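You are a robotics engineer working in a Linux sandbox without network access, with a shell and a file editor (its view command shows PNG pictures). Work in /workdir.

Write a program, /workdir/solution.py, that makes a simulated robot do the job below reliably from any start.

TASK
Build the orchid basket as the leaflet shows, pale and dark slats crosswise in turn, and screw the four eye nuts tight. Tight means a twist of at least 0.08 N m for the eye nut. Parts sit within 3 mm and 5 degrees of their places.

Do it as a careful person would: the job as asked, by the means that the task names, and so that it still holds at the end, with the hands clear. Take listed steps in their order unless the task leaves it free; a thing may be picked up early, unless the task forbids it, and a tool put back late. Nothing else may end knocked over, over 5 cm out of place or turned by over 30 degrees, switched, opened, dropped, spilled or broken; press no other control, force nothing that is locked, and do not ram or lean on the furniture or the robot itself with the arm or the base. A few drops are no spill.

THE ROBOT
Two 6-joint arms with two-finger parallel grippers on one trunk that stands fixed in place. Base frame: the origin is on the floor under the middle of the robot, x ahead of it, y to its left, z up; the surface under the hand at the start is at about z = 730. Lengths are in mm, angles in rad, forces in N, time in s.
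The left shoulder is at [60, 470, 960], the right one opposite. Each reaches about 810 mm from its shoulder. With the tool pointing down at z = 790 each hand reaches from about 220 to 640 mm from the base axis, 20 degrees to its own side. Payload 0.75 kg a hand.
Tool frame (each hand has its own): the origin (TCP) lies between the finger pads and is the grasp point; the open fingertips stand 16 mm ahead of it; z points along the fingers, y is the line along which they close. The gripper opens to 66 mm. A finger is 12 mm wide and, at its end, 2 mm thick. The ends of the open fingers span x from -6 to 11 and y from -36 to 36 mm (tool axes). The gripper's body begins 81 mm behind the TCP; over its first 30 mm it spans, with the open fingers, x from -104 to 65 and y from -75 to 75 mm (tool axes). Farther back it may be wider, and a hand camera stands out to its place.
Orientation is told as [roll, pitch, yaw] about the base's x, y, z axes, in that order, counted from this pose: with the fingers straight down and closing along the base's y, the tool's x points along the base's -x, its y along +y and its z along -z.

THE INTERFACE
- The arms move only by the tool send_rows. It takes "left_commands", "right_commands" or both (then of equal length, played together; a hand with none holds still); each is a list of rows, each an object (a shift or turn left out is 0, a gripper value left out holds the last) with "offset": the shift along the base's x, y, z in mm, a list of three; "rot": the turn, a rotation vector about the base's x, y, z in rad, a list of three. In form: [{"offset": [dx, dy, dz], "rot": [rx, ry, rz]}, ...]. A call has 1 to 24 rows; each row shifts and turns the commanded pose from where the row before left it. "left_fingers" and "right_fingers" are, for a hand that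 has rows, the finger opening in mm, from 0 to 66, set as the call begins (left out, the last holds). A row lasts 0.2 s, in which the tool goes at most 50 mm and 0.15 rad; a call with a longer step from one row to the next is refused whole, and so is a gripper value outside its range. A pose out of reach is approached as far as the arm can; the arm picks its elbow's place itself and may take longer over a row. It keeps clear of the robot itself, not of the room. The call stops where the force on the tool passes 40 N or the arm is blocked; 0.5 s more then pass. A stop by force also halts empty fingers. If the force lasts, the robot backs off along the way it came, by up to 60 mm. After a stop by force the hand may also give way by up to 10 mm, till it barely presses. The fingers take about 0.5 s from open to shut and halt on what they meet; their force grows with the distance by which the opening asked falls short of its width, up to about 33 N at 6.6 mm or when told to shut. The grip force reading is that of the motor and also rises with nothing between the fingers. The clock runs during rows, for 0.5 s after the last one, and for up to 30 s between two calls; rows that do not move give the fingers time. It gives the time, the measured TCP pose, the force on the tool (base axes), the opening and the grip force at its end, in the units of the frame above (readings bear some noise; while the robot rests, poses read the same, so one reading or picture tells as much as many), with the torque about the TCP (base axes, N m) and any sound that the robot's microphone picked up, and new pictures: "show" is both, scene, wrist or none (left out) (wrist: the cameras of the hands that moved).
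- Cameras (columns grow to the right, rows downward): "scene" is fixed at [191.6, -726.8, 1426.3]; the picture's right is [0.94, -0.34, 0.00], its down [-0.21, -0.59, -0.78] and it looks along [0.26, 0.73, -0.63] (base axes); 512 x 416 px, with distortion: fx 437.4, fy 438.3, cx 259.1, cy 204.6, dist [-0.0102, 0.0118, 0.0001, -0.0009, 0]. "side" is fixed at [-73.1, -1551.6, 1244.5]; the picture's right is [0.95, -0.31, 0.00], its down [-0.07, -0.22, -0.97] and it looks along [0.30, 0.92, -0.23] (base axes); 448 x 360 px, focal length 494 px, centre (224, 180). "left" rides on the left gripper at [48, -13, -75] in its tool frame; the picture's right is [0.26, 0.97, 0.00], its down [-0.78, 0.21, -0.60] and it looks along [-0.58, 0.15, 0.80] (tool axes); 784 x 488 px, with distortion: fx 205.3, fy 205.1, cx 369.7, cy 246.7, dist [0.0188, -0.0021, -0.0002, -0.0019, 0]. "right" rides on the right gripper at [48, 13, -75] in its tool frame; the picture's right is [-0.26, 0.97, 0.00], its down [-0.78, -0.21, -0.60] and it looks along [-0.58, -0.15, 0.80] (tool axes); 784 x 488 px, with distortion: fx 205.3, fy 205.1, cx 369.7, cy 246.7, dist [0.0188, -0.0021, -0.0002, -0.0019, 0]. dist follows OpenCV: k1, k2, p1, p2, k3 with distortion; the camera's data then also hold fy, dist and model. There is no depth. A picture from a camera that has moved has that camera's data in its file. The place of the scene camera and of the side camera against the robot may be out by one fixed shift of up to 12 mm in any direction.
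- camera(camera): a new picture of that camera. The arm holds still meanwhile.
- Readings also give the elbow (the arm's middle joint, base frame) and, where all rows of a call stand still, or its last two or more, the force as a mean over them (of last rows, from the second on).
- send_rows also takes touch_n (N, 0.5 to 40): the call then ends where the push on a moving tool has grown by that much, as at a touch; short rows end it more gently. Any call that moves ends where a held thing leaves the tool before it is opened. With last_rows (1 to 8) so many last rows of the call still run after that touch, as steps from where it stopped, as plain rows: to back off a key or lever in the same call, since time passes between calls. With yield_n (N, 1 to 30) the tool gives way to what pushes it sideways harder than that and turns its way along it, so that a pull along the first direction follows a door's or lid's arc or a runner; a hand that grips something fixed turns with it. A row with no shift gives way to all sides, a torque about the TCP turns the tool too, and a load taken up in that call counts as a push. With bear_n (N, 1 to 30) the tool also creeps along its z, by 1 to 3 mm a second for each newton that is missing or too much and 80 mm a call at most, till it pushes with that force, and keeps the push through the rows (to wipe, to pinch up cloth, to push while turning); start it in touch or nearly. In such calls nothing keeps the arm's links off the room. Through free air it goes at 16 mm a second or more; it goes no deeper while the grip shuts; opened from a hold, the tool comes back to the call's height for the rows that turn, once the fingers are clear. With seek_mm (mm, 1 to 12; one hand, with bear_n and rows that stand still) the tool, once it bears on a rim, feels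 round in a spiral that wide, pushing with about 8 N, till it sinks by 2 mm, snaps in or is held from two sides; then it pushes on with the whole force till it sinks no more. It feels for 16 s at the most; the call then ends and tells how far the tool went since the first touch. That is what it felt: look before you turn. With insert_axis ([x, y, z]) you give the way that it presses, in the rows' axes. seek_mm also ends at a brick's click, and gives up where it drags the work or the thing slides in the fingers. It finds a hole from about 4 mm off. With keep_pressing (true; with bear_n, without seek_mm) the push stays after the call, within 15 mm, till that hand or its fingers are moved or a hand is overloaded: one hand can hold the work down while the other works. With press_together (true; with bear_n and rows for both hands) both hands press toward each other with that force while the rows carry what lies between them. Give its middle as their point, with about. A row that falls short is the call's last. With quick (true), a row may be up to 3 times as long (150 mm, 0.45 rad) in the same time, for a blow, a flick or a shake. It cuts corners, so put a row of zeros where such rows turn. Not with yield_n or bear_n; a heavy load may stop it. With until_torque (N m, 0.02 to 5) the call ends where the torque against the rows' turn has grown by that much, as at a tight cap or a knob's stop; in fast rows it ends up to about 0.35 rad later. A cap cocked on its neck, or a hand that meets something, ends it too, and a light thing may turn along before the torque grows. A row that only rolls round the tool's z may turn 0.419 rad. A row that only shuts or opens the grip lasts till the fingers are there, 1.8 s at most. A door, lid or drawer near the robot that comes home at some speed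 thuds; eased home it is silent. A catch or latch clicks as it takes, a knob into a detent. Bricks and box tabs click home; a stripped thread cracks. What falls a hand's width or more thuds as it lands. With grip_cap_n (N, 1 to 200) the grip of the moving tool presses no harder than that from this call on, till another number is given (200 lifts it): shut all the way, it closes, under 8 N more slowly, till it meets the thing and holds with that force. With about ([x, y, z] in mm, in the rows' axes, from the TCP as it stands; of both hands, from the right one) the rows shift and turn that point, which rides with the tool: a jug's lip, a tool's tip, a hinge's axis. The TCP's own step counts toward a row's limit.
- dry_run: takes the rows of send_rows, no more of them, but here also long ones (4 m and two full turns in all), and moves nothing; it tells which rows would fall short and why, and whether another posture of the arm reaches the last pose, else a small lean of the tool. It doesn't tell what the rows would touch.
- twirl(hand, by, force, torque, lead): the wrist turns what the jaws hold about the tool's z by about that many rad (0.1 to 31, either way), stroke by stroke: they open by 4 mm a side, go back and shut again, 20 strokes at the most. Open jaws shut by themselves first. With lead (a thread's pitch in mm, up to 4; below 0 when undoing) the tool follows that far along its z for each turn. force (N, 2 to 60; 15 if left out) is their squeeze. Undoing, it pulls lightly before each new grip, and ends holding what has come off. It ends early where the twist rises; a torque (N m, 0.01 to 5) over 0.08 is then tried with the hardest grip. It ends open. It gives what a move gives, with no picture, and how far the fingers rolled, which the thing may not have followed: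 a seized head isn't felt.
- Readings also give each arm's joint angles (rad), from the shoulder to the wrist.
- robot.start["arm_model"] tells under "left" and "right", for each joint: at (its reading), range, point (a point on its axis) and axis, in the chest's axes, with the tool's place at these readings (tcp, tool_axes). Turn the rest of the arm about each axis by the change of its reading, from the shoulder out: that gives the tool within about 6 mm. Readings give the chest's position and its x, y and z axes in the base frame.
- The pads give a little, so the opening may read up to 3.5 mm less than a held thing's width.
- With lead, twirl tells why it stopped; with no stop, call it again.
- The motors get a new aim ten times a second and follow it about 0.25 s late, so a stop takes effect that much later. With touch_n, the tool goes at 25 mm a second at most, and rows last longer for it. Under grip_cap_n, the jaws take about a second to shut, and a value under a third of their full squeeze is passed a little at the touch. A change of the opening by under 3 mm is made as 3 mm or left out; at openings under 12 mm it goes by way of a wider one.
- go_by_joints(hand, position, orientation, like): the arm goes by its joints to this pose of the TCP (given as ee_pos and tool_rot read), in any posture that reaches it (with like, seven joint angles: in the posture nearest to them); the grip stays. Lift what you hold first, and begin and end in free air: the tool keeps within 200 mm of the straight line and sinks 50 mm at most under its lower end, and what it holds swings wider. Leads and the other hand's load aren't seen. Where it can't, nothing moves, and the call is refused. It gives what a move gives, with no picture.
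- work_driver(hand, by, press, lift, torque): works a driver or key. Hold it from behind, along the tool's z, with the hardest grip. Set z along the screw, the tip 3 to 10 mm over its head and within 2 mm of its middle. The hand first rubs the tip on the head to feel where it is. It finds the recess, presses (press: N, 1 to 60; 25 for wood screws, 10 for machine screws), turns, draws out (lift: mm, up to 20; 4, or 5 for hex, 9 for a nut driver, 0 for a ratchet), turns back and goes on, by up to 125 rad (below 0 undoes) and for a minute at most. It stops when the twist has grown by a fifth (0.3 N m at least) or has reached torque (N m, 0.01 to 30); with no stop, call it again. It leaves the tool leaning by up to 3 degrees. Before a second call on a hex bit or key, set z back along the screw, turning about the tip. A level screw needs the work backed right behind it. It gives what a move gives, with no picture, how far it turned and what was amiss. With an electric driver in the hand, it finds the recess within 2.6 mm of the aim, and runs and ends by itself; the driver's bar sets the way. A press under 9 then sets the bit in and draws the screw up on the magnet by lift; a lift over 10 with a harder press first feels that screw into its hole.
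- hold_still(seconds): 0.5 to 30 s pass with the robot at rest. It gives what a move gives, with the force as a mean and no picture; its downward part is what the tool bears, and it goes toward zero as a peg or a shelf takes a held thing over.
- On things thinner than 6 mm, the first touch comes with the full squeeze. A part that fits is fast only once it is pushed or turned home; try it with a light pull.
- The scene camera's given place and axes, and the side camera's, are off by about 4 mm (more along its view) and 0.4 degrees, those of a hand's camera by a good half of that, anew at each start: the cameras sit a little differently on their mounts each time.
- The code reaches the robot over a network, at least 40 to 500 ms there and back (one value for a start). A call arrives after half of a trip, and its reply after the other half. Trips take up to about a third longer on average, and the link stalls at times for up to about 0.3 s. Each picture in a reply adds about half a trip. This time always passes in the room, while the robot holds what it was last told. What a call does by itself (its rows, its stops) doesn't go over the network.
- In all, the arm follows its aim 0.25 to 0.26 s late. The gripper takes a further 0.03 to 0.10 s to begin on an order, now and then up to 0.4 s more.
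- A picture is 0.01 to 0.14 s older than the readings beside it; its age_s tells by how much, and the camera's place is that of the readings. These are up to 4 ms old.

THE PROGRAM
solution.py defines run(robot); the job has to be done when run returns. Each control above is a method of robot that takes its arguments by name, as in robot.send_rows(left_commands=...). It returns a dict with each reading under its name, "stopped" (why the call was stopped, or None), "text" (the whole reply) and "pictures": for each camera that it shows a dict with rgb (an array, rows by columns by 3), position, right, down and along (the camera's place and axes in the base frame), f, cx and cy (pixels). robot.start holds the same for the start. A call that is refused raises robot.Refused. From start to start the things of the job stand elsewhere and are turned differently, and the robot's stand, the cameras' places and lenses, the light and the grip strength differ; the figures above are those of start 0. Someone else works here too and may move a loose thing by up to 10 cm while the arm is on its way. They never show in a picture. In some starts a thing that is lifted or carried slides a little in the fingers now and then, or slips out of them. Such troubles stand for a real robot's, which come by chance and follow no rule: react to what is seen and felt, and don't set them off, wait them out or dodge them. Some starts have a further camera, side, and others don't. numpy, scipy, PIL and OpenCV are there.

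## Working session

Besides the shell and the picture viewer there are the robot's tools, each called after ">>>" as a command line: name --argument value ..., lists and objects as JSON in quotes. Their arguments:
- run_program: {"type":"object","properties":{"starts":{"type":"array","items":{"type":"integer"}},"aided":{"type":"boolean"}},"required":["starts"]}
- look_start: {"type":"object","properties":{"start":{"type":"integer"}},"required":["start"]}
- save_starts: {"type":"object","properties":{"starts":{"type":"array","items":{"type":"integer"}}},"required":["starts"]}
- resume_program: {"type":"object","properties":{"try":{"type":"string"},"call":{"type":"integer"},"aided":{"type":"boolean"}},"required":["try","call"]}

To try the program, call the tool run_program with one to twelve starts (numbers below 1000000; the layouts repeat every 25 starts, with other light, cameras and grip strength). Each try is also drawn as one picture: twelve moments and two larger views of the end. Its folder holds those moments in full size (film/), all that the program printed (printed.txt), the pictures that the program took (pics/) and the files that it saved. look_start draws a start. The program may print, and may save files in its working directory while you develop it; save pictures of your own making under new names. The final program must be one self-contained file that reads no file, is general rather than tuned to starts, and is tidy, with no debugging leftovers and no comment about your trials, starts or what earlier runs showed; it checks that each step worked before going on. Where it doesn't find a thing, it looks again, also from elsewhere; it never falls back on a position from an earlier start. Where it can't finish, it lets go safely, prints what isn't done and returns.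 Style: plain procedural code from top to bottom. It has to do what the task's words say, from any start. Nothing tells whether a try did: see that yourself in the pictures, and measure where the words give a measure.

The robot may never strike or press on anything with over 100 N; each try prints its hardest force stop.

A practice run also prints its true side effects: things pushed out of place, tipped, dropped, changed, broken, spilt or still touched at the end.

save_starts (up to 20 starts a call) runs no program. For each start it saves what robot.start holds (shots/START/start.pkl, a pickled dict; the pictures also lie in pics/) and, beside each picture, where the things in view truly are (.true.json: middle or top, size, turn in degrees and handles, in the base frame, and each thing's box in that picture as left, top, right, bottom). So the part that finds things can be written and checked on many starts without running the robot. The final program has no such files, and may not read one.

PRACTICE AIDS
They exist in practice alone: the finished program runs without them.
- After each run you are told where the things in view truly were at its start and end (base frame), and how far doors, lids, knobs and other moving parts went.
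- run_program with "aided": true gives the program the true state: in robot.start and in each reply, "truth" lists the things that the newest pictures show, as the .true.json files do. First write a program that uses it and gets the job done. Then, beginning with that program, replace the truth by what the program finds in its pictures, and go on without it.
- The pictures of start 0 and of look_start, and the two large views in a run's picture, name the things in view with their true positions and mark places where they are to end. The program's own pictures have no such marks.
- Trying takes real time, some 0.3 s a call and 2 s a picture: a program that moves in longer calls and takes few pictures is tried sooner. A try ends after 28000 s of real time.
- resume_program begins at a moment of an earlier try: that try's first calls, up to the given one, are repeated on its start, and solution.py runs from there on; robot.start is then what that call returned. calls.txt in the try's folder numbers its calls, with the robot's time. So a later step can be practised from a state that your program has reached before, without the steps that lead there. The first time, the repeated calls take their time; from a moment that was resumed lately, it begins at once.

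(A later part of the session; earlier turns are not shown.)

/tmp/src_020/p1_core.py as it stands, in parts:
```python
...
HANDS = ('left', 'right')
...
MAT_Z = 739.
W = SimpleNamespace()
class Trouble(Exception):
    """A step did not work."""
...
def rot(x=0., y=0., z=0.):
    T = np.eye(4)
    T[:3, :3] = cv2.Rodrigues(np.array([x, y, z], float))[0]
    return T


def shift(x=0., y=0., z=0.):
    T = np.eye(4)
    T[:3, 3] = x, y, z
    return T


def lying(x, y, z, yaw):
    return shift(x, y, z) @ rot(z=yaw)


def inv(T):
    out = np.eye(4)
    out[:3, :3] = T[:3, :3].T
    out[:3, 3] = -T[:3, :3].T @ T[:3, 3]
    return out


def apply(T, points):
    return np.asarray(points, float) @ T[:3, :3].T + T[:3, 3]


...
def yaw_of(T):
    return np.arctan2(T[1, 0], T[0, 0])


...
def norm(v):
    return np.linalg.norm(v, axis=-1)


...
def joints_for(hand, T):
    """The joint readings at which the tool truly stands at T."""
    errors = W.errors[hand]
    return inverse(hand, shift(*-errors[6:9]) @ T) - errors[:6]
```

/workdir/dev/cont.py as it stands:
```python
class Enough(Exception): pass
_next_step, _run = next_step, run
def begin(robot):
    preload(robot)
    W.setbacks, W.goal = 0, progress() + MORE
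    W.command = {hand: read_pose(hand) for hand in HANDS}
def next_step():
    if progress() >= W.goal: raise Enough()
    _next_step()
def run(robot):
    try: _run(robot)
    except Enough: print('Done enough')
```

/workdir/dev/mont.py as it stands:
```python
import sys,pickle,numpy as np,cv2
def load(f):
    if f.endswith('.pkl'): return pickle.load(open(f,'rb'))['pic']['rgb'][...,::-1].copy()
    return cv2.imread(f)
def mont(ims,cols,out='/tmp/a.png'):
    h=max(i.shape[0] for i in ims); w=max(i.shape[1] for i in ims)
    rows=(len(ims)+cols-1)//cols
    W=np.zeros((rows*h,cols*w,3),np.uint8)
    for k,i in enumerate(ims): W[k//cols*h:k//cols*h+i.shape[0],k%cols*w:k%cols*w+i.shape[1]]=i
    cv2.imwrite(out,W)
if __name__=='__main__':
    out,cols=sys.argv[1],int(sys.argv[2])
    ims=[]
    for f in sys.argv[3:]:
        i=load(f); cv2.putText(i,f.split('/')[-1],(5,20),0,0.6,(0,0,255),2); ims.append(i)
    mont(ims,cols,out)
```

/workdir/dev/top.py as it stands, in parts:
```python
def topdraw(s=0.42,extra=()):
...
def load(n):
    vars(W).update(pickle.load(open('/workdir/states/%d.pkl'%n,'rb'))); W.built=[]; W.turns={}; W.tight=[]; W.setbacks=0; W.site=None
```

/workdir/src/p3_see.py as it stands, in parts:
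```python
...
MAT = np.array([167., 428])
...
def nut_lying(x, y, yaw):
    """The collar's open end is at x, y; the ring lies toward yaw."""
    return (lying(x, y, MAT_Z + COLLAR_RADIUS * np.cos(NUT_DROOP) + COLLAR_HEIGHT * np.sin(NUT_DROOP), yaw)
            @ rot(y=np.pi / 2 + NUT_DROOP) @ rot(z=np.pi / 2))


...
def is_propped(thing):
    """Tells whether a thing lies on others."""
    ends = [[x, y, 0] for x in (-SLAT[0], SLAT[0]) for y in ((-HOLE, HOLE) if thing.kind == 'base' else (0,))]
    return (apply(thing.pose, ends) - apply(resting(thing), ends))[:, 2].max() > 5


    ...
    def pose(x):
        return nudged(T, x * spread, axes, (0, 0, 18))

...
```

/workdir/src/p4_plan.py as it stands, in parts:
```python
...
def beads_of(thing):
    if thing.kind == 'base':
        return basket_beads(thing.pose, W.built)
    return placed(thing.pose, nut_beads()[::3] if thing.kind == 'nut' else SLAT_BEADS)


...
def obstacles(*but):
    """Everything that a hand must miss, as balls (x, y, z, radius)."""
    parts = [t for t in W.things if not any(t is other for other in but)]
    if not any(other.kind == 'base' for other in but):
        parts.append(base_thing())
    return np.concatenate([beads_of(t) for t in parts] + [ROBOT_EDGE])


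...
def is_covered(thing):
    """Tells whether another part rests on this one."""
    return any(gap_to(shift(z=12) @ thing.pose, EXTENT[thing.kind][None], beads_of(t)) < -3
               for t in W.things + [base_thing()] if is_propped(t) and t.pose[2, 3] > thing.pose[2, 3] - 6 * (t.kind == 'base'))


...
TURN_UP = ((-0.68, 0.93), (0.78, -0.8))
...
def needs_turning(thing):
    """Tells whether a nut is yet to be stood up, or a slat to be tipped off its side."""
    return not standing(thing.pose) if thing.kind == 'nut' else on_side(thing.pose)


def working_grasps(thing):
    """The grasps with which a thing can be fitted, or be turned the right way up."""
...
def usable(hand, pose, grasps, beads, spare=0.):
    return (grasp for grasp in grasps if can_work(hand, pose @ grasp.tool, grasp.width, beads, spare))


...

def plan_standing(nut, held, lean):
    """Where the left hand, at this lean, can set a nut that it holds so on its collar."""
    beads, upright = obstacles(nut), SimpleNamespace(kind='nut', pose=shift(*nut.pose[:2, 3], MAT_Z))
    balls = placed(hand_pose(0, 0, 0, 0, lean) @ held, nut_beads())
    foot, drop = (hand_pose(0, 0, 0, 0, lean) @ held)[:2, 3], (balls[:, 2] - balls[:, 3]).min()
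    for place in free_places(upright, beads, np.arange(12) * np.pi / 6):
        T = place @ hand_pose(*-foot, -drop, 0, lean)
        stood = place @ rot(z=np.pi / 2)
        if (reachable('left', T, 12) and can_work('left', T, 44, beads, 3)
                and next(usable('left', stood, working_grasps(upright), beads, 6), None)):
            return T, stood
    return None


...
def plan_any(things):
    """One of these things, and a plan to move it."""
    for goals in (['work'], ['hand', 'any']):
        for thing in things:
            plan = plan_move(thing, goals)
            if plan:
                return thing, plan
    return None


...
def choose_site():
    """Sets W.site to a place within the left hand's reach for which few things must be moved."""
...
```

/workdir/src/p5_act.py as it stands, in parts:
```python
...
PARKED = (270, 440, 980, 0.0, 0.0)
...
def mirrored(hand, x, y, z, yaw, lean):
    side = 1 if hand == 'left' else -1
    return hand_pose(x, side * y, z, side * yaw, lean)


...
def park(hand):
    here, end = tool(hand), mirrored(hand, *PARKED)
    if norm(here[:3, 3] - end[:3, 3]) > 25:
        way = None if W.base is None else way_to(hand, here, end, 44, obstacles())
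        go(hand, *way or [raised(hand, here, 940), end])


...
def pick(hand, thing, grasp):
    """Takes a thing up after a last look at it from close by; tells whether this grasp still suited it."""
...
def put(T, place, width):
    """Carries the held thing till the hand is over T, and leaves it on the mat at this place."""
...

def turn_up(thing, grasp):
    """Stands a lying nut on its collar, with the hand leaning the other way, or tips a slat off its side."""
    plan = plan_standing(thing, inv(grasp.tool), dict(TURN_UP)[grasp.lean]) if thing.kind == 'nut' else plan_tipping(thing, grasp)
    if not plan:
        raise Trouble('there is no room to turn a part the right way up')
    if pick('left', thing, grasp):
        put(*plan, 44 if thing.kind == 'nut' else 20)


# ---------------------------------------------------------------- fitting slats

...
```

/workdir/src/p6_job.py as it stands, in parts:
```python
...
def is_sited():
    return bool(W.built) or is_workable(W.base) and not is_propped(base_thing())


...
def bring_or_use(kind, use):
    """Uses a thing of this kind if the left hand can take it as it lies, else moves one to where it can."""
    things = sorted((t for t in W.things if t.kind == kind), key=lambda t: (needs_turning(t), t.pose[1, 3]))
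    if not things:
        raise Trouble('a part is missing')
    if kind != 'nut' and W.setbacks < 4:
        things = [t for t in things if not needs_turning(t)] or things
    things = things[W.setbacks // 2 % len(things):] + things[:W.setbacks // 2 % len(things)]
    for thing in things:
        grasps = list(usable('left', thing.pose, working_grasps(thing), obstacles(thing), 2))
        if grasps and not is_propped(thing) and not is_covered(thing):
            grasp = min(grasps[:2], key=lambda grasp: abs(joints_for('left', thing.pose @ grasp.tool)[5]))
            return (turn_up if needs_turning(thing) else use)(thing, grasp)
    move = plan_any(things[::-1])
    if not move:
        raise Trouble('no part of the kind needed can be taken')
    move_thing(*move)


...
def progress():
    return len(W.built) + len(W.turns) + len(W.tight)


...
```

```bash
cd /workdir; grep -vE "  go |fits|  settle" runs/027_start47/log.txt | sed -n '14,200p' | cut -c1-170
```

```text
[v074 call 202 t=464 cpu=1]
basket [414.2  278.22 739.07] [ 0. -0.  1.] 0.9636194029850746
seated [ -0.24  -0.24 -10.8   -0.25  -0.31 -12.07] 0.22
pale [ 573.56 -283.88  746.44] 0.0 [0. 0. 1.] [1.68]
pale [ 573.1  -152.06  746.09] 0.0 [ 0. -0.  1.] [1.8]
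pale [ 573.1  -195.9   746.58] 0.0 [ 0. -0.  1.] [1.72]
pale [ 573.17 -107.84  746.25] 0.0 [0. 0. 1.] [1.88]
pale [ 573.32 -239.98  746.49] 0.0 [0. 0. 1.] [1.67]
pale [570.01 489.77 746.1 ] 0.0 [-0.  0.  1.] [1.84]
pale [392.94 452.73 745.95] 0.79 [0. 0. 1.] [1.97]
pale [563.41 421.86 747.17] 3.11 [0. 1. 0.] [1.15 1.02]
pale [570.26 446.03 746.13] 0.01 [-0.  0.  1.] [1.82]
dark [ 573.72 -327.97  746.21] 0.0 [-0. -0.  1.] [1.86]
dark [614.99 270.23 746.36] -0.0 [-0.  0.  1.] [1.99]
dark [612.4  359.5  746.37] 0.0 [-0.  0.  1.] [1.94]
dark [365.18  80.37 745.91] 1.58 [-0.  0.  1.] [1.94]
dark [616.25 314.91 746.43] 0.0 [-0. -0.  1.] [1.95]
dark [464.62 -59.37 745.72] 0.18 [ 0. -0.  1.] [1.83]
nut [ 365.39 -274.92  748.96] [ 0.65 -0.72 -0.23] 0.9 0.3693536
nut [ 449.46 -320.04  749.33] [-0.69 -0.68 -0.24] 0.82 0.3704087
nut [460.21 409.84 749.37] [-0.66  0.71 -0.23] 0.65 0.4120836
nut [464.74 453.91 749.22] [-0.73  0.65 -0.22] 0.67 0.42067668
plan work pale [563.41 421.86] [586.38 405.35]
== pick left pale [563.41 421.86 747.  ] lean 0 [-30.    12.24  -6.37]
[v075 call 204 t=486 cpu=17]
sight pale [563.21 421.21 746.79] [ 0.19 -0.21 -0.66 -0.16 -3.19  0.01] 1.0
[v076 call 209 t=490 cpu=17]
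sight pale [563.27 421.46 746.78] [-0.06 -0.01  0.25  0.    0.    0.03] 0.72
closed [-1.76 -0.17  0.9 ] [  1.25   0.02  -1.22 -11.64  -0.58   5.62] (array([ 0.8, -1.9,  9.2]), array([-0.1 ,  0.07,  0.06]), 16.0, 22.7)
== put [586.38 405.35 747.  ] 3.11
[v077 call 213 t=498 cpu=17]
held pale [ -3.03  -1.15   1.25  -1.31  -4.25 -17.56] 0.9 (array([-6. ,  0.3, -1.7]), array([ 0.06,  0.06, -0.01]), 13.1, 22.6)
down [ 0.51  0.12  0.87 -1.84  4.9   0.45] (array([ 4. , -0.3,  2.4]), array([-0.05,  0.23,  0.03]), 13.1, 22.6)
[v078 call 218 t=505 cpu=17]
sight pale [586.77 407.84 746.38] [-0.31 -0.62  2.5  -0.57  1.77  0.  ] 0.9
TROUBLE there is no room to turn a part the right way up 218
[v079 call 224 t=519 cpu=18]
[v080 call 225 t=523 cpu=18]
[v081 call 226 t=526 cpu=18]
[v082 call 228 t=533 cpu=18]
[v083 call 230 t=541 cpu=18]
[v084 call 231 t=546 cpu=18]
[v085 call 232 t=549 cpu=18]
[v086 call 234 t=555 cpu=18]
[v087 call 235 t=560 cpu=18]
[v088 call 236 t=563 cpu=18]
[v089 call 238 t=570 cpu=18]
[v090 call 240 t=578 cpu=18]
[v091 call 241 t=583 cpu=18]
[v092 call 242 t=586 cpu=18]
basket [414.28 278.4  738.86] [0. 0. 1.] 0.9683720930232558
seated [ -0.22  -0.34 -11.3   -0.22  -0.02 -12.  ] 0.27
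pale [ 573.6  -283.96  746.06] 0.0 [0. 0. 1.] [1.68]
pale [ 573.01 -151.88  746.14] 0.0 [ 0. -0.  1.] [1.88]
pale [ 573.15 -195.77  746.27] 0.0 [ 0. -0.  1.] [1.73]
pale [ 572.85 -107.83  746.06] 0.0 [0. 0. 1.] [1.91]
pale [570.17 446.18 746.21] 0.01 [-0.  0.  1.] [1.83]
pale [ 573.34 -239.9   746.17] 0.0 [ 0. -0.  1.] [1.67]
pale [569.98 489.7  746.12] 0.0 [-0.  0.  1.] [1.82]
pale [392.9  452.81 745.93] 0.79 [-0. -0.  1.] [1.94]
pale [586.74 407.69 747.29] 3.12 [0. 1. 0.] [1.2  1.05]
dark [ 573.64 -327.91  745.99] 0.0 [ 0. -0.  1.] [1.82]
dark [612.38 359.71 746.3 ] 0.0 [-0.  0.  1.] [1.92]
dark [615.09 270.4  746.35] -0.0 [-0.  0.  1.] [1.99]
dark [616.27 315.09 746.35] 0.0 [-0. -0.  1.] [1.95]
dark [365.2  80.4 745.9] 1.57 [-0.  0.  1.] [1.95]
dark [464.59 -59.32 745.9 ] 0.18 [-0. -0.  1.] [1.85]
nut [ 365.28 -274.82  749.04] [ 0.65 -0.72 -0.23] 0.91 0.36392754
nut [ 449.48 -319.93  749.86] [-0.69 -0.68 -0.24] 0.89 0.3690311
nut [460.05 409.97 749.4 ] [-0.66  0.71 -0.23] 0.66 0.41176996
nut [464.69 454.   749.28] [-0.73  0.64 -0.23] 0.67 0.42425004
TROUBLE there is no room to turn a part the right way up 243
[v093 call 246 t=609 cpu=34]
[v094 call 247 t=614 cpu=34]
[v095 call 248 t=617 cpu=34]
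[v096 call 250 t=624 cpu=34]
[v097 call 252 t=632 cpu=34]
[v098 call 253 t=637 cpu=34]
[v099 call 254 t=639 cpu=34]
[v100 call 256 t=646 cpu=34]
[v101 call 257 t=650 cpu=34]
[v102 call 258 t=654 cpu=34]
[v103 call 260 t=660 cpu=35]
[v104 call 262 t=668 cpu=35]
[v105 call 263 t=673 cpu=35]
[v106 call 264 t=676 cpu=35]
basket [414.1  278.32 738.98] [ 0. -0.  1.] 0.9560841720036597
seated [ -0.19  -0.18 -10.62  -0.21  -0.47 -13.  ] 0.25
pale [ 573.34 -283.93  746.43] 0.0 [0. 0. 1.] [1.72]
pale [ 572.92 -195.87  746.59] 0.0 [ 0. -0.  1.] [1.74]
pale [ 573.14 -239.98  746.46] 0.0 [ 0. -0.  1.] [1.68]
pale [ 572.89 -152.09  746.24] 0.0 [ 0. -0.  1.] [1.84]
pale [ 572.77 -107.99  746.26] 0.0 [0. 0. 1.] [1.93]
pale [570.26 446.26 746.29] 0.01 [-0.  0.  1.] [1.83]
pale [570.21 489.72 746.13] 0.0 [-0.  0.  1.] [1.81]
pale [392.86 452.67 746.04] 0.79 [-0.  0.  1.] [1.93]
pale [586.69 407.78 747.42] 3.12 [0. 1. 0.] [1.2  1.09]
dark [ 573.52 -327.91  746.12] 0.0 [ 0. -0.  1.] [1.87]
dark [612.32 359.71 746.4 ] 0.0 [-0.  0.  1.] [1.92]
dark [614.98 270.46 746.32] -0.01 [-0. -0.  1.] [1.96]
dark [616.21 315.08 746.37] 0.0 [-0. -0.  1.] [1.91]
dark [365.19  80.26 745.88] 1.58 [-0.  0.  1.] [1.94]
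dark [464.64 -59.48 745.93] 0.18 [ 0. -0.  1.] [1.82]
nut [ 365.35 -275.    748.91] [ 0.65 -0.72 -0.23] 0.91 0.3673739
nut [ 449.6  -320.04  749.49] [-0.69 -0.68 -0.24] 0.83 0.3666386
nut [460.14 409.98 749.43] [-0.67  0.71 -0.23] 0.66 0.4067907
nut [464.58 453.89 749.33] [-0.73  0.65 -0.22] 0.67 0.418357
TROUBLE there is no room to turn a part the right way up 265
[v107 call 268 t=701 cpu=51]
[v108 call 269 t=705 cpu=51]
[v109 call 270 t=708 cpu=51]
[v110 call 272 t=715 cpu=51]
[v111 call 274 t=723 cpu=51]
[v112 call 275 t=728 cpu=51]
[v113 call 276 t=731 cpu=52]
[v114 call 278 t=737 cpu=52]
[v115 call 279 t=742 cpu=52]
[v116 call 280 t=745 cpu=52]
[v117 call 282 t=752 cpu=52]
[v118 call 284 t=760 cpu=52]
[v119 call 285 t=765 cpu=52]
[v120 call 286 t=767 cpu=52]
basket [414.21 278.38 739.01] [ 0. -0.  1.] 0.9585635359116023
seated [ -0.19  -0.19 -10.65  -0.2   -0.22 -12.32] 0.27
pale [ 573.3  -283.72  746.47] 0.0 [0. 0. 1.] [1.76]
pale [ 572.88 -195.77  746.63] 0.0 [ 0. -0.  1.] [1.74]
pale [ 572.88 -152.04  746.16] 0.0 [ 0. -0.  1.] [1.81]
pale [ 573.09 -239.83  746.52] 0.0 [ 0. -0.  1.] [1.68]
pale [ 572.81 -107.84  746.35] 0.0 [0. 0. 1.] [1.93]
pale [570.28 446.15 746.22] 0.01 [-0.  0.  1.] [1.82]
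pale [570.12 489.7  746.13] 0.0 [-0.  0.  1.] [1.82]
pale [393.01 452.69 745.98] 0.79 [-0.  0.  1.] [1.93]
pale [586.73 407.65 747.29] 3.12 [0. 1. 0.] [1.19 1.07]
dark [ 573.45 -327.85  746.09] 0.0 [-0.  0.  1.] [1.9]
dark [615.05 270.34 746.26] -0.0 [-0.  0.  1.] [1.99]
dark [612.46 359.72 746.25] 0.0 [-0.  0.  1.] [1.93]
dark [616.33 315.06 746.28] 0.0 [-0. -0.  1.] [1.95]
dark [365.28  80.42 745.94] 1.57 [-0.  0.  1.] [1.92]
dark [464.62 -59.44 745.88] 0.18 [ 0. -0.  1.] [1.83]
nut [ 365.21 -275.02  749.11] [ 0.65 -0.72 -0.23] 0.91 0.3665566
nut [ 449.23 -320.01  749.3 ] [-0.69 -0.69 -0.24] 0.83 0.37136427
nut [460.35 409.96 749.41] [-0.67  0.71 -0.23] 0.66 0.40825808
nut [464.87 454.   749.31] [-0.73  0.65 -0.23] 0.67 0.42315248
TROUBLE there is no room to turn a part the right way up 287
[v121 call 290 t=791 cpu=68]
[v122 call 291 t=796 cpu=68]
[v123 call 292 t=799 cpu=68]
[v124 call 294 t=806 cpu=68]
[v125 call 296 t=814 cpu=68]
[v126 call 297 t=819 cpu=68]
[v127 call 298 t=822 cpu=68]
[v128 call 300 t=828 cpu=68]
[v129 call 301 t=832 cpu=68]
[v130 call 302 t=836 cpu=68]
[v131 call 304 t=842 cpu=68]
[v132 call 306 t=851 cpu=68]
[v133 call 307 t=855 cpu=69]
[v134 call 308 t=858 cpu=69]
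basket [414.21 278.38 738.92] [ 0. -0.  1.] 0.95817843866171
seated [ -0.19  -0.29 -10.69  -0.2   -0.03 -12.4 ] 0.24
pale [ 573.36 -283.76  746.49] 0.0 [0. 0. 1.] [1.73]
pale [ 572.87 -195.9   746.56] 0.0 [0. 0. 1.] [1.73]
pale [ 572.9  -152.04  746.2 ] 0.0 [ 0. -0.  1.] [1.81]
pale [ 573.19 -240.02  746.4 ] 0.0 [ 0. -0.  1.] [1.7]
pale [ 572.76 -108.06  746.11] 0.0 [0. 0. 1.] [1.88]
pale [570.23 446.22 746.13] 0.01 [-0.  0.  1.] [1.83]
pale [570.15 489.89 746.08] 0.0 [-0.  0.  1.] [1.83]
pale [393.03 452.83 745.97] 0.79 [-0.  0.  1.] [1.95]
pale [586.56 407.67 747.2 ] 3.12 [0. 1. 0.] [1.19 1.07]
dark [ 573.7  -327.94  746.18] 0.0 [0. 0. 1.] [1.92]
dark [615.01 270.39 746.29] -0.0 [-0.  0.  1.] [1.99]
dark [612.47 359.73 746.24] 0.0 [-0.  0.  1.] [1.9]
dark [616.36 315.09 746.27] 0.0 [-0. -0.  1.] [1.96]
dark [365.16  80.35 745.92] 1.57 [-0.  0.  1.] [1.98]
dark [464.5  -59.41 745.94] 0.18 [ 0. -0.  1.] [1.78]
nut [ 365.39 -274.99  749.19] [ 0.65 -0.72 -0.23] 0.91 0.36965525
nut [ 449.51 -320.06  749.73] [-0.69 -0.68 -0.23] 0.89 0.37192088
nut [460.28 410.06 749.39] [-0.66  0.71 -0.23] 0.66 0.4115001
nut [464.89 454.13 749.25] [-0.73  0.64 -0.23] 0.67 0.42591432
== pick left pale [570.23 446.22 746.  ] lean 0.0 [-27.   0.  11.]
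[v135 call 310 t=879 cpu=84]
sight pale [570.66 445.93 745.81] [ 0.43 -0.29 -0.19  0.23 -0.26 -3.84] 0.96
[v136 call 315 t=883 cpu=84]
sight pale [570.66 446.17 745.78] [-0.    0.24 -0.03  0.25 -0.38 -0.  ] 0.97
closed [-0.52 -0.02 -0.42] [ 0.4   0.22  0.81 -4.69 -3.95 -0.29] (array([0.9, 0.1, 6.7]), array([-0.06, -0.26,  0.  ]), 15.0, 22.9)
== slat 1
[v137 call 319 t=893 cpu=84]
```

```bash
cd /workdir; python3 - <<'E'
p='src/p6_job.py'; s=open(p).read()
old=s[s.index("    for thing in things:\n        grasps = list(usable("):s.index("    move = plan_any(things[::-1])")]
new='''    for thing in (t for t in things if not is_propped(t) and not is_covered(t)):
        grasps = islice(usable('left', thing.pose, working_grasps(thing), obstacles(thing), 2), 2)
        for grasp in sorted(grasps, key=lambda grasp: abs(joints_for('left', thing.pose @ grasp.tool)[5])):
            if not needs_turning(thing):
                return use(thing, grasp)
            plan = (plan_standing if kind == 'nut' else plan_tipping)(thing, grasp)
            if plan:
                return pick('left', thing, grasp) and put(*plan, 44 if kind == 'nut' else 20)
'''
s=s.replace(old,new)
open(p,'w').write(s)
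p='src/p5_act.py'; s=open(p).read()
a=s.index("def turn_up("); b=s.index("# ---------------------------------------------------------------- fitting slats")
s=s[:a]+s[b:]
open(p,'w').write(s)
p='src/p4_plan.py'; s=open(p).read()
s=s.replace('''def plan_standing(nut, held, lean):
    """Where the left hand, at this lean, can set a nut that it holds so on its collar."""
''','''def plan_standing(nut, grasp):
    """Where the left hand, leaning the other way, can set a nut that it holds so on its collar."""
    held, lean = inv(grasp.tool), dict(TURN_UP)[grasp.lean]
''')
open(p,'w').write(s)
E
grep -n "turn_up" src/*; python3 dev/pre.py 020_start45 51 > /tmp/pre.py; echo "MORE=1" >> /tmp/pre.py; python3 dev/build.py /tmp/pre.py dev/cont.py; cat dev/dry.py
```

```text
1842 lines
# planner alone, with ideal motions
exec(open('/workdir/dev/env.py').read()); exec(open('/workdir/dev/top.py').read())
import builtins
P=builtins.print; W.quiet=1
POSE={}
def tool(h): return POSE[h]
def go(h,*poses,**o):
    POSE[h]=poses[-1]
    if 'fingers' in o: W.reply[h+'_grip_width']=o['fingers']
def look(h,*poses,**o):
    if poses: go(h,*poses,**o)
    if W.held: W.held.thing.pose=tool(h)@W.held.grip
def settle(h,T,*a): POSE[h]=T
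def step_to(h,T): POSE[h]=T
def set_fingers(h,w): W.reply[h+'_grip_width']=w
def sight(*a): pass
check_surroundings=check_held=sight
def is_gripping(h,s): W.reply[h+'_grip_width']=s; return True
def F(h): return (0,)
def stay(h): pass
def turn_nut(r): W.turns[r]=40; W.reply['left_grip_width']=40; return True
def sight_nut_on(v,r): return shift(*rod_top(r))@shift(z=-7)
def seat_gaps(*a): return np.zeros(2),1
def read_joints(h): return joints_for(h,POSE[h])
_pick=pick
def pick(h,t,g):
    LOG.append(h[0].upper()+t.kind[0]+('%+.1f'%g.lean if g.lean else '')); _pick(h,t,g)
ims=[]; WAY=None
_route=route
def route(h,e):
    global WAY; WAY=(h,tool(h)[:3,3],joints_for(h,tool(h)),e[:3,3],joints_for(h,e)); return _route(h,e)
for n in map(int,sys.argv[1:]):
    load(n); W.held=None; W.reply={h+'_grip_width':66 for h in HANDS}; LOG=[]
    for h in HANDS: POSE[h]=mirrored(h,*PARKED)
    t0=time.time(); shown=0
    try:
        choose_site(); LOG.append('%.0fs'%(time.time()-t0))
        while len(W.tight)<4 and len(LOG)<70:
            k=len(W.built); next_step()
            if len(W.built)>k: LOG[-1]+='*'
            if not shown and is_workable(W.base): shown=1; ims.append(topdraw(0.3)); cv2.putText(ims[-1],str(n),(5,20),0,0.6,(0,0,0),2)
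    except Exception as e:
        import traceback
        P('FAIL',repr(e), WAY if 'way' in str(e) else '', '' if isinstance(e,Trouble) else traceback.format_exc()); ims.append(topdraw(0.3)); cv2.putText(ims[-1],str(n)+' fail',(5,20),0,0.6,(0,0,255),2)
    P(n,len(LOG),'%.0fs'%(time.time()-t0),' '.join(LOG),flush=True)
if ims: cv2.imwrite('/tmp/a%s.png'%sys.argv[1],np.vstack([np.hstack((ims+[ims[0]*0]*5)[i:i+4]) for i in range(0,len(ims),4)]))
call 130
```

>>> resume_program --try "020_start45" --call 130

```text
start 45: the program ran to its end; ended at 619 s after 88 calls; force stops 0; side effects: none; picture: runs/028_start45/film.png
truly, at the start (base frame, mm): basket base middle [490.0, 30.0, 798.0], turned -90.0 degrees; pale slat middle [520.0, 175.0, 746.0], turned 0.0 degrees; pale slat middle [493.0, -203.0, 746.0], turned -177.0 degrees; pale slat middle [520.0, 351.0, 746.0], turned 0.0 degrees; pale slat middle [357.0, 30.0, 746.0], turned -90.0 degrees; dark slat middle [443.0, -87.0, 746.0], turned -178.0 degrees; dark slat middle [520.0, 307.0, 746.0], turned 0.0 degrees; pale slat middle [520.0, -159.0, 746.0], turned 0.0 degrees; pale slat middle [520.0, 395.0, 746.0], turned 0.0 degrees; dark slat middle [313.0, 30.0, 746.0], turned -90.0 degrees; dark slat middle [520.0, 263.0, 746.0], turned 0.0 degrees; pale slat middle [520.0, -291.0, 746.0], turned 0.0 degrees; pale slat middle [520.0, 439.0, 746.0], turned 0.0 degrees; dark slat middle [609.0, 59.0, 746.0], turned -91.0 degrees; dark slat middle [520.0, -379.0, 746.0], turned 0.0 degrees; pale slat middle [520.0, -247.0, 746.0], turned 0.0 degrees
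truly, at the end (base frame, mm): basket base middle [368.0, 368.0, 798.0], turned -90.0 degrees; pale slat middle [525.0, 177.0, 746.0], turned -3.0 degrees; pale slat middle [493.0, -203.0, 746.0], turned -177.0 degrees; pale slat middle [566.0, 350.0, 746.0], turned 0.0 degrees; pale slat middle [368.0, 391.0, 760.0], turned 0.0 degrees; dark slat middle [443.0, -87.0, 746.0], turned -178.0 degrees; dark slat middle [572.0, 306.0, 746.0], turned 0.0 degrees; pale slat middle [520.0, -159.0, 746.0], turned 0.0 degrees; pale slat middle [566.0, 395.0, 746.0], turned 0.0 degrees; dark slat middle [314.0, 30.0, 746.0], turned -90.0 degrees; dark slat middle [521.0, 263.0, 746.0], turned 0.0 degrees; pale slat middle [520.0, -291.0, 746.0], turned 0.0 degrees; pale slat middle [566.0, 437.0, 746.0], turned 0.0 degrees; dark slat middle [610.0, 58.0, 746.0], turned -91.0 degrees; dark slat middle [520.0, -379.0, 746.0], turned 0.0 degrees; pale slat middle [520.0, -247.0, 746.0], turned 0.0 degrees
Done enough
```

```bash
cd /workdir; grep -vE "  go |fits|  settle|^\[v" runs/028_start45/log.txt | cut -c1-170
```

```text
basket [451.68 127.06 739.6 ] [0. 0. 1.] 0.5020746887966805
basket [448.42 124.17 747.19] [-0.09 -0.02  1.  ] 0.843298969072165
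seated [ 1.12 -0.92  5.31  1.06 -0.37  1.14] 0.05
pale [ 523.33 -286.24  746.5 ] 0.01 [0. 0. 1.] [1.86]
pale [ 522.51 -242.18  746.69] 0.01 [ 0. -0.  1.] [1.81]
pale [ 523.65 -330.38  746.5 ] 0.01 [0. 0. 1.] [1.82]
pale [ 495.21 -198.7   746.34] 0.06 [0. 0. 1.] [1.85]
pale [ 521.6  -154.37  746.07] 0.01 [ 0. -0.  1.] [1.84]
pale [560.29 355.81 743.79] 0.01 [-0.01  0.01  1.  ] [1.59 1.71]
pale [356.12  32.86 746.14] 1.58 [-0. -0.  1.] [1.82]
pale [558.84 441.79 745.58] 0.01 [0. 0. 1.] [1.76]
pale [558.84 400.31 745.46] 0.01 [-0.  0.  1.] [1.78]
pale [521.76 182.45 743.59] 3.1 [0.02 0.02 1.  ] [1.55 1.68]
dark [515.59 268.33 745.32] 0.02 [-0.  0.  1.] [1.65]
dark [566.36 312.32 743.5 ] 0.02 [-0.01  0.02  1.  ] [1.4 1.7]
dark [312.07  32.03 746.02] 1.58 [-0.  0.  1.] [1.92]
dark [ 524.17 -374.68  746.06] 0.01 [ 0. -0.  1.] [1.77]
dark [443.55 -83.23 745.97] 0.05 [-0. -0.  1.] [1.58 1.45]
dark [606.8   65.05 746.  ] 1.59 [-0. -0.  1.] [1.42 1.35]
dark [443.44 171.6  746.88] 3.09 [-0.  1.  0.] [0.83 0.47]
dark [463.79 170.6  746.83] 3.08 [0. 1. 0.] [0.86 0.57]
dark [472.56 170.25 746.89] 3.07 [-0.  1.  0.] [0.78 0.69]
dark [419.61 172.56 746.94] 3.1 [0. 1. 0.] [0.64 0.53]
nut [ 293.41 -112.8   749.73] [ 0.91  0.35 -0.23] 0.77 0.35894868
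nut [ 327.92 -300.04  749.22] [ 0.3   0.93 -0.23] 0.91 0.38410333
nut [377.14 231.39 749.09] [-0.39 -0.89 -0.22] 0.85 0.30649891
nut [494.93 232.2  748.86] [-0.31 -0.92 -0.24] 0.87 0.35527644
site [361.56 372.37] 0
== pick left base [448.42 124.17 747.19] lean 0 [-69.88 -74.12 105.  ]
sight base [448.23 124.68 747.29] [-0.51 -0.22  0.06  0.83 -0.92 -1.19] 0.86
sight base [448.33 125.06 747.5 ] [-0.4   0.08  0.18 -1.07 -0.07 -0.44] 0.82
closed [ 1.46  0.21 -1.28] [-1.21  0.1   2.37  5.79  2.3   6.28] (array([ 2.3, -3.1,  5.8]), array([ 0.28,  0.12, -0.04]), 4.2, 32.6)
== put [361.56 372.37 739.  ] -1.56
held base [-1.4  -1.39 -0.34 -5.6  11.62  5.07] 0.77 (array([ 1.1, -0.3,  4.8]), array([0.08, 0.44, 0.05]), 4.2, 32.6)
down [-0.16  0.21 -0.03 -2.11 -2.21  2.39] (array([ 1.6, -0.2,  7.3]), array([0.09, 0.35, 0.05]), 4.2, 33.1)
sight base [361.22 372.01 738.91] [ 0.35 -0.34 -0.09 -0.15 -2.06  5.33] 0.95
basket [361.76 371.76 739.21] [ 0. -0.  1.] 0.8872727272727273
seated [-0.72 -0.2   2.9  -1.25  0.22 -9.5 ] 0.2
pale [ 523.23 -286.33  746.46] 0.01 [0. 0. 1.] [1.79]
pale [ 522.56 -242.37  746.78] 0.01 [ 0. -0.  1.] [1.8]
pale [ 523.7  -330.12  746.51] 0.01 [0. 0. 1.] [1.83]
pale [ 495.13 -198.84  746.55] 0.06 [ 0. -0.  1.] [1.84]
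pale [ 521.58 -154.4   746.22] 0.01 [ 0. -0.  1.] [1.8]
pale [560.08 356.1  744.01] 0.01 [-0.02  0.04  1.  ] [1.55 1.59]
pale [350.74  33.9  746.17] 1.62 [-0. -0.  1.] [1.85]
pale [521.44 183.23 745.19] 3.1 [0. 0. 1.] [1.7]
pale [559.   441.73 745.62] 0.01 [0. 0. 1.] [1.74]
pale [558.7  400.21 745.56] 0.01 [-0.  0.  1.] [1.8]
dark [515.64 268.31 745.43] 0.01 [-0.  0.  1.] [1.68]
dark [566.2  312.19 743.81] 0.02 [-0.01  0.01  1.  ] [1.51 1.69]
dark [312.13  31.93 746.  ] 1.58 [-0.  0.  1.] [1.92]
dark [ 524.28 -374.67  746.17] 0.01 [0. 0. 1.] [1.8]
dark [443.59 -83.3  746.04] 0.05 [-0. -0.  1.] [1.62]
dark [606.91  65.08 745.97] 1.59 [-0. -0.  1.] [1.24 1.11]
nut [ 293.23 -112.86  749.89] [ 0.9   0.36 -0.23] 0.77 0.35900375
nut [ 327.95 -299.94  749.26] [ 0.29  0.93 -0.23] 0.89 0.38137448
nut [377.13 231.29 749.01] [-0.41 -0.89 -0.22] 0.88 0.35715488
nut [495.   232.28 748.88] [-0.31 -0.92 -0.24] 0.88 0.35246003
== pick left pale [350.74  33.9  746.  ] lean 0.0 [27. -0. 11.]
sight pale [349.94  35.69 747.68] [ 1.83  0.7   1.68 -0.04  1.01 -1.44] 1.0
sight pale [349.98  35.81 747.49] [ 0.12 -0.04 -0.19 -0.26  0.46  0.56] 0.9
closed [-0.38  0.2   0.38] [ 0.6  -0.5   0.01 -2.52  1.67  2.07] (array([0. , 1. , 6.7]), array([0.19, 0.19, 0.02]), 14.8, 32.9)
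== slat 0
held pale [ 0.31  0.47  0.92 -1.42 24.07  5.89] 0.95 (array([ 2.8, -1.5,  5.3]), array([0.08, 0.27, 0.  ]), 14.8, 32.8)
sight base [360.31 371.01 739.44] [ 0.72 -1.46  0.44 -1.    0.07  2.98] 0.9
lag -0.1519581537419299 [ 3.5 -0.8  5. ]
held pale [ 0.56  0.61  0.98 -2.83 20.1   4.14] 0.93 (array([ 2.3,  0.6, 10.9]), array([0.12, 0.51, 0.04]), 14.8, 32.9)
sight base [359.66 370.49 739.59] [ 0.51 -0.67  0.15  0.43 -0.38  2.58] 0.65
gaps [-0.25 -0.19 -0.25 -0.58] [-7.65 -6.88]
seated [0.8  0.34 1.6  0.79 0.15 0.02] 1.0
Done enough
```

```bash
cd /workdir; cat dev/top.py; ls states | head -40
```

```text
def topdraw(s=0.42,extra=()):
    im=np.full((int(600*s),int(1120*s),3),235,np.uint8)
    f=lambda p:np.c_[(620-np.atleast_2d(p)[:,1])*s,(740-np.atleast_2d(p)[:,0])*s].round().astype(np.int32)
    sq=np.array([[-1,-1,0],[1,-1,0],[1,1,0],[-1,1,0]])
    def box(b,c):
        cv2.fillPoly(im,[f(apply(b.pose,sq*b.half))],c)
    box(block('m',W.mat,np.r_[MAT,0]),(200,190,160))
    col={'pale':(130,200,240),'dark':(40,50,110)}
    for b in basket()+loose_slats(): box(b,col[b.kind])
    if getattr(W,'site',None) is not None: cv2.polylines(im,[f(apply(W.site,sq*90))],True,(0,0,255))
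    for t in W.things:
        if t.kind=='nut':
            for p in f(apply(t.pose,nut_beads()[:,:3])): cv2.circle(im,tuple(map(int,p)),1,(0,0,255) if standing(t.pose) else (0,140,0),-1)
    for h in HANDS: cv2.circle(im,tuple(map(int,f(SHOULDER[h])[0])),int(578*s),(120,120,120),1)
    cv2.line(im,(0,int(560*s)),(2000,int(560*s)),(0,0,0),1)
    return im
def load(n):
    vars(W).update(pickle.load(open('/workdir/states/%d.pkl'%n,'rb'))); W.built=[]; W.turns={}; W.tight=[]; W.setbacks=0; W.site=None
0.pkl
1.pkl
10.pkl
11.pkl
12.pkl
13.pkl
14.pkl
15.pkl
16.pkl
17.pkl
18.pkl
19.pkl
2.pkl
20.pkl
21.pkl
22.pkl
23.pkl
24.pkl
3.pkl
4.pkl
5.pkl
6.pkl
7.pkl
8.pkl
9.pkl
```

```bash
cd /workdir; cat > dev/dry.py <<'E'
# planner alone, with ideal motions and random drops: python3 dev/dry.py P SEED N...
exec(open('/workdir/dev/env.py').read()); exec(open('/workdir/dev/top.py').read())
import builtins
P=builtins.print; W.quiet=1
POSE={}; PDROP=float(sys.argv[1]); SEED=int(sys.argv[2])
def tool(h): return POSE[h]
def go(h,*poses,**o):
    POSE[h]=poses[-1]
    if 'fingers' in o: W.reply[h+'_grip_width']=o['fingers']
def look(h,*poses,**o):
    if poses: go(h,*poses,**o)
    if W.held: W.held.thing.pose=tool(h)@W.held.grip
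def settle(h,T,*a): POSE[h]=T
def step_to(h,T): POSE[h]=T
def set_fingers(h,w): W.reply[h+'_grip_width']=w
def sight(view,thing):
    if getattr(thing,'fresh',0):
        thing.fresh=0; c=thing.pose[:3,3]
        thing.pose=shift(*c)@lying(*rng.normal(0,1.5,2),0,rng.normal(0,0.05 if thing.kind=='nut' else 0.01))@shift(*-c)@thing.pose
def check_surroundings(*a): pass
_set_down=set_down
def set_down(T): _set_down(T); W.held.thing.fresh=W.held.thing.kind!='base'
def check_held(view):
    h=W.held; t=h.thing
    if t.kind=='base' or getattr(h,'checked',0): return
    h.checked=1
    if rng.random()>PDROP: return
    beads=obstacles(t); a,b=h.origin[:2,3],t.pose[:2,3]
    for k in range(200):
        xy=a+(b-a)*rng.random()+rng.normal(0,25 if t.kind=='nut' else 10+k/5,2)
        if t.kind=='nut': T=nut_lying(*xy,rng.random()*6.28)
        else:
            side=rng.random()<0.3
            T=lying(*xy,MAT_Z+7+side,yaw_of(t.pose if rng.random()<.5 else h.origin)+rng.normal(0,0.3))@rot(x=side*np.pi/2)
        mine=beads_of(SimpleNamespace(kind=t.kind,pose=T))
        if (norm(mine[:,None,:3]-beads[None,:,:3])-mine[:,None,3]-beads[None,:,3]).min()>0 and (np.abs(apply(inv(W.mat),T[:3,3])[:2])<MAT).all() and (t.kind!='nut' or np.abs(apply(inv(W.base),T[:3,3])[:2]).max()>80):
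            t.pose=T; W.held=None; LOG.append('DROP%s(%d,%d)'%('s' if t.kind!='nut' and side else '',*xy)); raise Trouble('drop')
def is_gripping(h,s): W.reply[h+'_grip_width']=s; return True
def F(h): return (0,)
def stay(h): pass
def roll_to(r,*a,**k): POSE['left']=POSE['left']@rot(z=r-read_joints('left')[5]); return True
def has_caught(r): return True
def run_down(r,v): W.turns[r]=45
def pull_tight(r,v): return True
def sight_nut_on(v,r): return 0
def seat_gaps(*a): return np.zeros(2),1
def read_joints(h): return joints_for(h,POSE[h])
def take_stock():
    for h in HANDS: park(h)
    if not is_sited(): choose_site()
def begin(r): pass
_pick=pick
def pick(h,t,g):
    LOG.append(h[0].upper()+t.kind[0]+('%+.1f'%g.lean if g.lean else '')); return _pick(h,t,g)
ims=[]; WAY=None
_route=route
def route(h,e):
    global WAY; WAY=(h,tool(h)[:3,3],joints_for(h,tool(h)),e[:3,3],joints_for(h,e)); return _route(h,e)
def print(*a):
    if a[0]=='TROUBLE' and str(a[1])!='drop': LOG.append('!'+str(a[1])+(str(WAY) if 'way' in str(a[1]) and W.setbacks<2 else ''))
_next=next_step
def next_step():
    k=progress(); _next()
    if progress()>k: LOG[-1]+='*'
for n in map(int,sys.argv[3:]):
    rng=np.random.default_rng(n+100*SEED)
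    load(n); W.held=None; W.reply={h+'_grip_width':66 for h in HANDS}; LOG=[]; W.calls=0
    for h in HANDS: POSE[h]=mirrored(h,*PARKED)
    t0=time.time()
    try: run(SimpleNamespace(Refused=KeyboardInterrupt))
    except Exception:
        import traceback; P('CRASH',traceback.format_exc())
    if len(W.tight)<4:
        im=topdraw(0.6); cv2.imwrite('/tmp/dry_%d_%d.png'%(SEED,n),im); pickle.dump(dict(vars(W)),open('/tmp/dry_%d_%d.pkl'%(SEED,n),'wb'))
    P(n,'OK' if len(W.tight)==4 else 'FAIL',len(LOG),'%.0fs'%(time.time()-t0),' '.join(LOG),flush=True)
E
timeout 500 python3 dev/dry.py 0.1 0 0 1
```

```text
0 OK 49 16s Lp Lp Lp Ld Ln Lb Lp DROP(370,280) Lp* Lp* Lp* Lp* Ld* Ld* Lp* Rp Lp* Ld* Ld* Rp DROP(394,-163) Lp-0.7 Lp* Rp Lp* Ld-0.6 Ld* Rd Ld* Rp Lp* Rp Lp* Ln-0.7 Ln** Ln-0.7 Ln** Ln-0.3 Ln-0.7 Ln DROP(544,187) Ln DROP(569,222) Rn Ln+0.8 Ln** Ln Ln-0.7 Ln**
1 OK 50 14s Lp Lp Lp Ld Ln Lb Lp* Lp* Lp* Lp* Ld* Ld* Lp Lp* Rp-0.3 Lp DROP(426,147) Lp* Ld* Ld* Rp Lp* Rp Lp DROP(416,307) Lp Lp* Ld-0.7 DROP(477,23) Ld-0.3 Ld* Rd Ld* Rp Lp* Rp Lp DROPs(406,138) Lp Lp* Ln-0.7 Ln** Ln-0.7 Ln** Rn Ln+0.8 Ln** Rn Ln+0.8 Ln**
```

```bash
cd /workdir; export OMP_NUM_THREADS=1 OPENBLAS_NUM_THREADS=1; (timeout 570 python3 dev/dry.py 0.12 1 $(seq 0 24) > /tmp/d1.txt &  timeout 570 python3 dev/dry.py 0.12 2 $(seq 0 24) > /tmp/d2.txt; wait); cut -d' ' -f1-4 /tmp/d1.txt | tr '\n' ';'; echo;  cut -d' ' -f1-4 /tmp/d2.txt | tr '\n' ';'; echo; grep -h -E 'FAIL|!|CRASH' /tmp/d1.txt /tmp/d2.txt | cut -c1-1200
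```

```text
0 OK 52 16s;1 OK 48 13s;2 OK 50 17s;3 FAIL 53 19s;4 OK 57 20s;5 OK 56 19s;6 OK 48 12s;7 OK 52 13s;8 OK 50 15s;9 OK 57 18s;10 OK 48 19s;11 FAIL 56 13s;12 FAIL 55 14s;13 OK 51 17s;14 OK 58 18s;15 OK 46 14s;16 OK 51 11s;17 OK 65 17s;18 OK 51 15s;19 OK 56 16s;20 OK 43 16s;21 OK 49 16s;22 OK 50 17s;23 OK 49 18s;24 OK 52 15s;
0 OK 61 20s;1 OK 66 16s;2 OK 54 16s;3 OK 49 18s;4 OK 61 28s;5 OK 60 17s;6 OK 45 12s;7 FAIL 52 12s;8 OK 50 17s;9 OK 49 19s;10 OK 56 24s;11 OK 49 13s;12 OK 47 11s;13 FAIL 40 15s;14 OK 66 19s;15 OK 53 15s;16 OK 45 11s;17 FAIL 49 16s;18 OK 49 17s;19 OK 52 17s;20 OK 54 19s;21 OK 50 18s;22 OK 46 17s;23 OK 56 16s;24 OK 45 13s;
3 FAIL 53 19s Lp Lp Ld Ld Ln Lb Lp* Lp DROP(495,190) Lp* Lp* Lp* Ld* Ld* Lp Lp* Rp Lp* Ld* Ld* Lp-0.6 Lp* Rp Lp* Ld-0.7 Ld* Rd Ld* Rp Lp* Rp Lp* Ln-0.7 Ln DROP(433,230) Ln-0.3 Ln-0.7 Ln** Rn-0.3 DROP(520,-170) Rn Ln+0.8 Ln** Rn Ln** !no part of the kind needed can be taken !no part of the kind needed can be taken !no part of the kind needed can be taken !no part of the kind needed can be taken !no part of the kind needed can be taken !no part of the kind needed can be taken !no part of the kind needed can be taken !no part of the kind needed can be taken
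11 FAIL 56 13s Lp Lp Lp Ld DROP(516,355) Ld Ln Lb Lp* Lp DROP(525,220) Lp* Lp* Lp* Ld* Ld* Lp* Rp Lp* Ld* Ld* Rp Lp* Rp Lp* Ld-0.6 DROPs(465,0) Rd Ld DROP(384,140) Ld* Ld-0.3 Ld Ld* Rp Lp* Rp Lp* Ln-0.7 Ln** Ln+0.8 Ln DROP(373,331) Ln-0.7 Ln** Rn Ln+0.8 Ln** !no part of the kind needed can be taken !no part of the kind needed can be taken !no part of the kind needed can be taken !no part of the kind needed can be taken !no part of the kind needed can be taken !no part of the kind needed can be taken !no part of the kind needed can be taken !no part of the kind needed can be taken
12 FAIL 55 14s Lp DROPs(353,465) Lp Ld Ld Lb Lp* Lp DROPs(514,444) Lp* Lp* Lp-0.6 Lp* Ld* Ld* Rp Lp* Rp Lp* Ld* Ld* Rp Lp* Rp DROP(392,-161) Lp+0.6 Lp* Ld-0.6 Ld* Rd Ld* Lp Lp* Lp Lp* Ln-0.7 Ln** Ln+0.6 Ln-0.7 Ln DROP(431,159) Ln Ln+0.8 Ln** Rn Ln+0.8 Ln** !no part of the kind needed can be taken !no part of the kind needed can be taken !no part of the kind needed can be taken !no part of the kind needed can be taken !no part of the kind needed can be taken !no part of the kind needed can be taken !no part of the kind needed can be taken !no part of the kind needed can be taken
0 OK 61 20s Lp Lp Lp DROP(525,405) Lp Ld Ln Lb Lp* Lp* Lp* Lp* Ld* Ld* Lp* Rp Lp* Ld DROP(477,354) Ld* Ld !there is no clear way('left', array([486.93, 377.2 , 807.88]), array([-0.22,  0.69,  1.42, -0.02,  1.33,  1.59]), array([544.88, 382.63, 808.44]), array([-0.18,  0.66,  1.44, -0.03,  1.04,  1.64])) Ld* Rp Lp* Rp Lp* Ld-0.6 Ld DROPs(443,163) Rd Ld DROP(481,344) Ld Ld* Ld DROP(444,171) Ld* Rp Lp* Rp Lp* Ln-0.7 Ln DROP(350,144) Ln-0.7 Ln** Ln-0.3 Ln-0.7 Ln** Ln Ln-0.7 Ln** Rn DROP(321,-295) Rn Ln+0.8 DROP(340,-146) Rn Ln+0.8 Ln**
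7 FAIL 52 12s Lp Ld Ld Ld Ln DROP(396,369) Ln DROP(369,438) Lb Lp* Lp* Lp* Lp* Ld* Ld* Lp* Lp-0.3 Lp* Ld* Ld* Rp Lp* Rp Lp* Ld-0.6 Ld* Rd Ld* Rp Lp* Rp Lp* Ln+0.8 Ln** Ln-0.7 Ln** Ln-0.3 Ln-0.7 Ln** Ln-0.7 Ln+0.8 Ln DROP(445,147) Ln-0.7 Ln DROP(400,187) !no part of the kind needed can be taken !no part of the kind needed can be taken !no part of the kind needed can be taken !no part of the kind needed can be taken !no part of the kind needed can be taken !no part of the kind needed can be taken
13 FAIL 40 15s Lp Ld Ld Ld Ln Lb Lp* Lp* Lp* Lp* Ld* Ld* Lp* Rp Lp* Ld* Ld Ld* Rp Lp* Rp Lp* Ld-0.6 Ld* Rd Ld* Rp Lp* Rp Lp DROP(388,-20) Lp DROP(393,89) Lp !there is no clear way !there is no clear way !there is no clear way !there is no clear way !there is no clear way !there is no clear way
17 FAIL 49 16s Lp Ld Ld Ld Rn+0.6 Rn+0.6 Lb Lp DROPs(316,156) Lp* Lp* Lp* Lp* Ld* Ld* Rp Lp* Rp Lp* Ld* Ld* Rp Lp DROPs(354,41) Rp Lp* Rp Lp* Ld-0.3 DROP(411,-56) Ld-0.3 Ld* Rd DROPs(403,-214) Rd Ld DROP(421,63) Ld* Lp Lp* Lp !there is no clear way('left', array([314.68,  98.67, 807.  ]), array([-0.97,  0.55,  1.65,  0.01,  0.94,  0.64]), array([358.01,  59.99, 807.  ]), array([-0.94,  0.72,  1.34,  0.01,  1.08, -0.15])) !there is no clear way !there is no clear way !there is no clear way !there is no clear way !there is no clear way !there is no clear way !there is no clear way
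```

```bash
cd /workdir; python3 - <<'E'
import cv2,numpy as np,glob
fs=sorted(glob.glob('/tmp/dry_*.png')); ims=[]
for f in fs:
    im=cv2.imread(f); cv2.putText(im,f[9:-4],(5,20),0,0.6,(0,0,255),2); ims.append(im)
cv2.imwrite('/tmp/a.png',np.vstack([np.hstack((ims+[ims[0]*0]*5)[i:i+2]) for i in range(0,len(ims),2)]))
E
```

```text
(no output)
```

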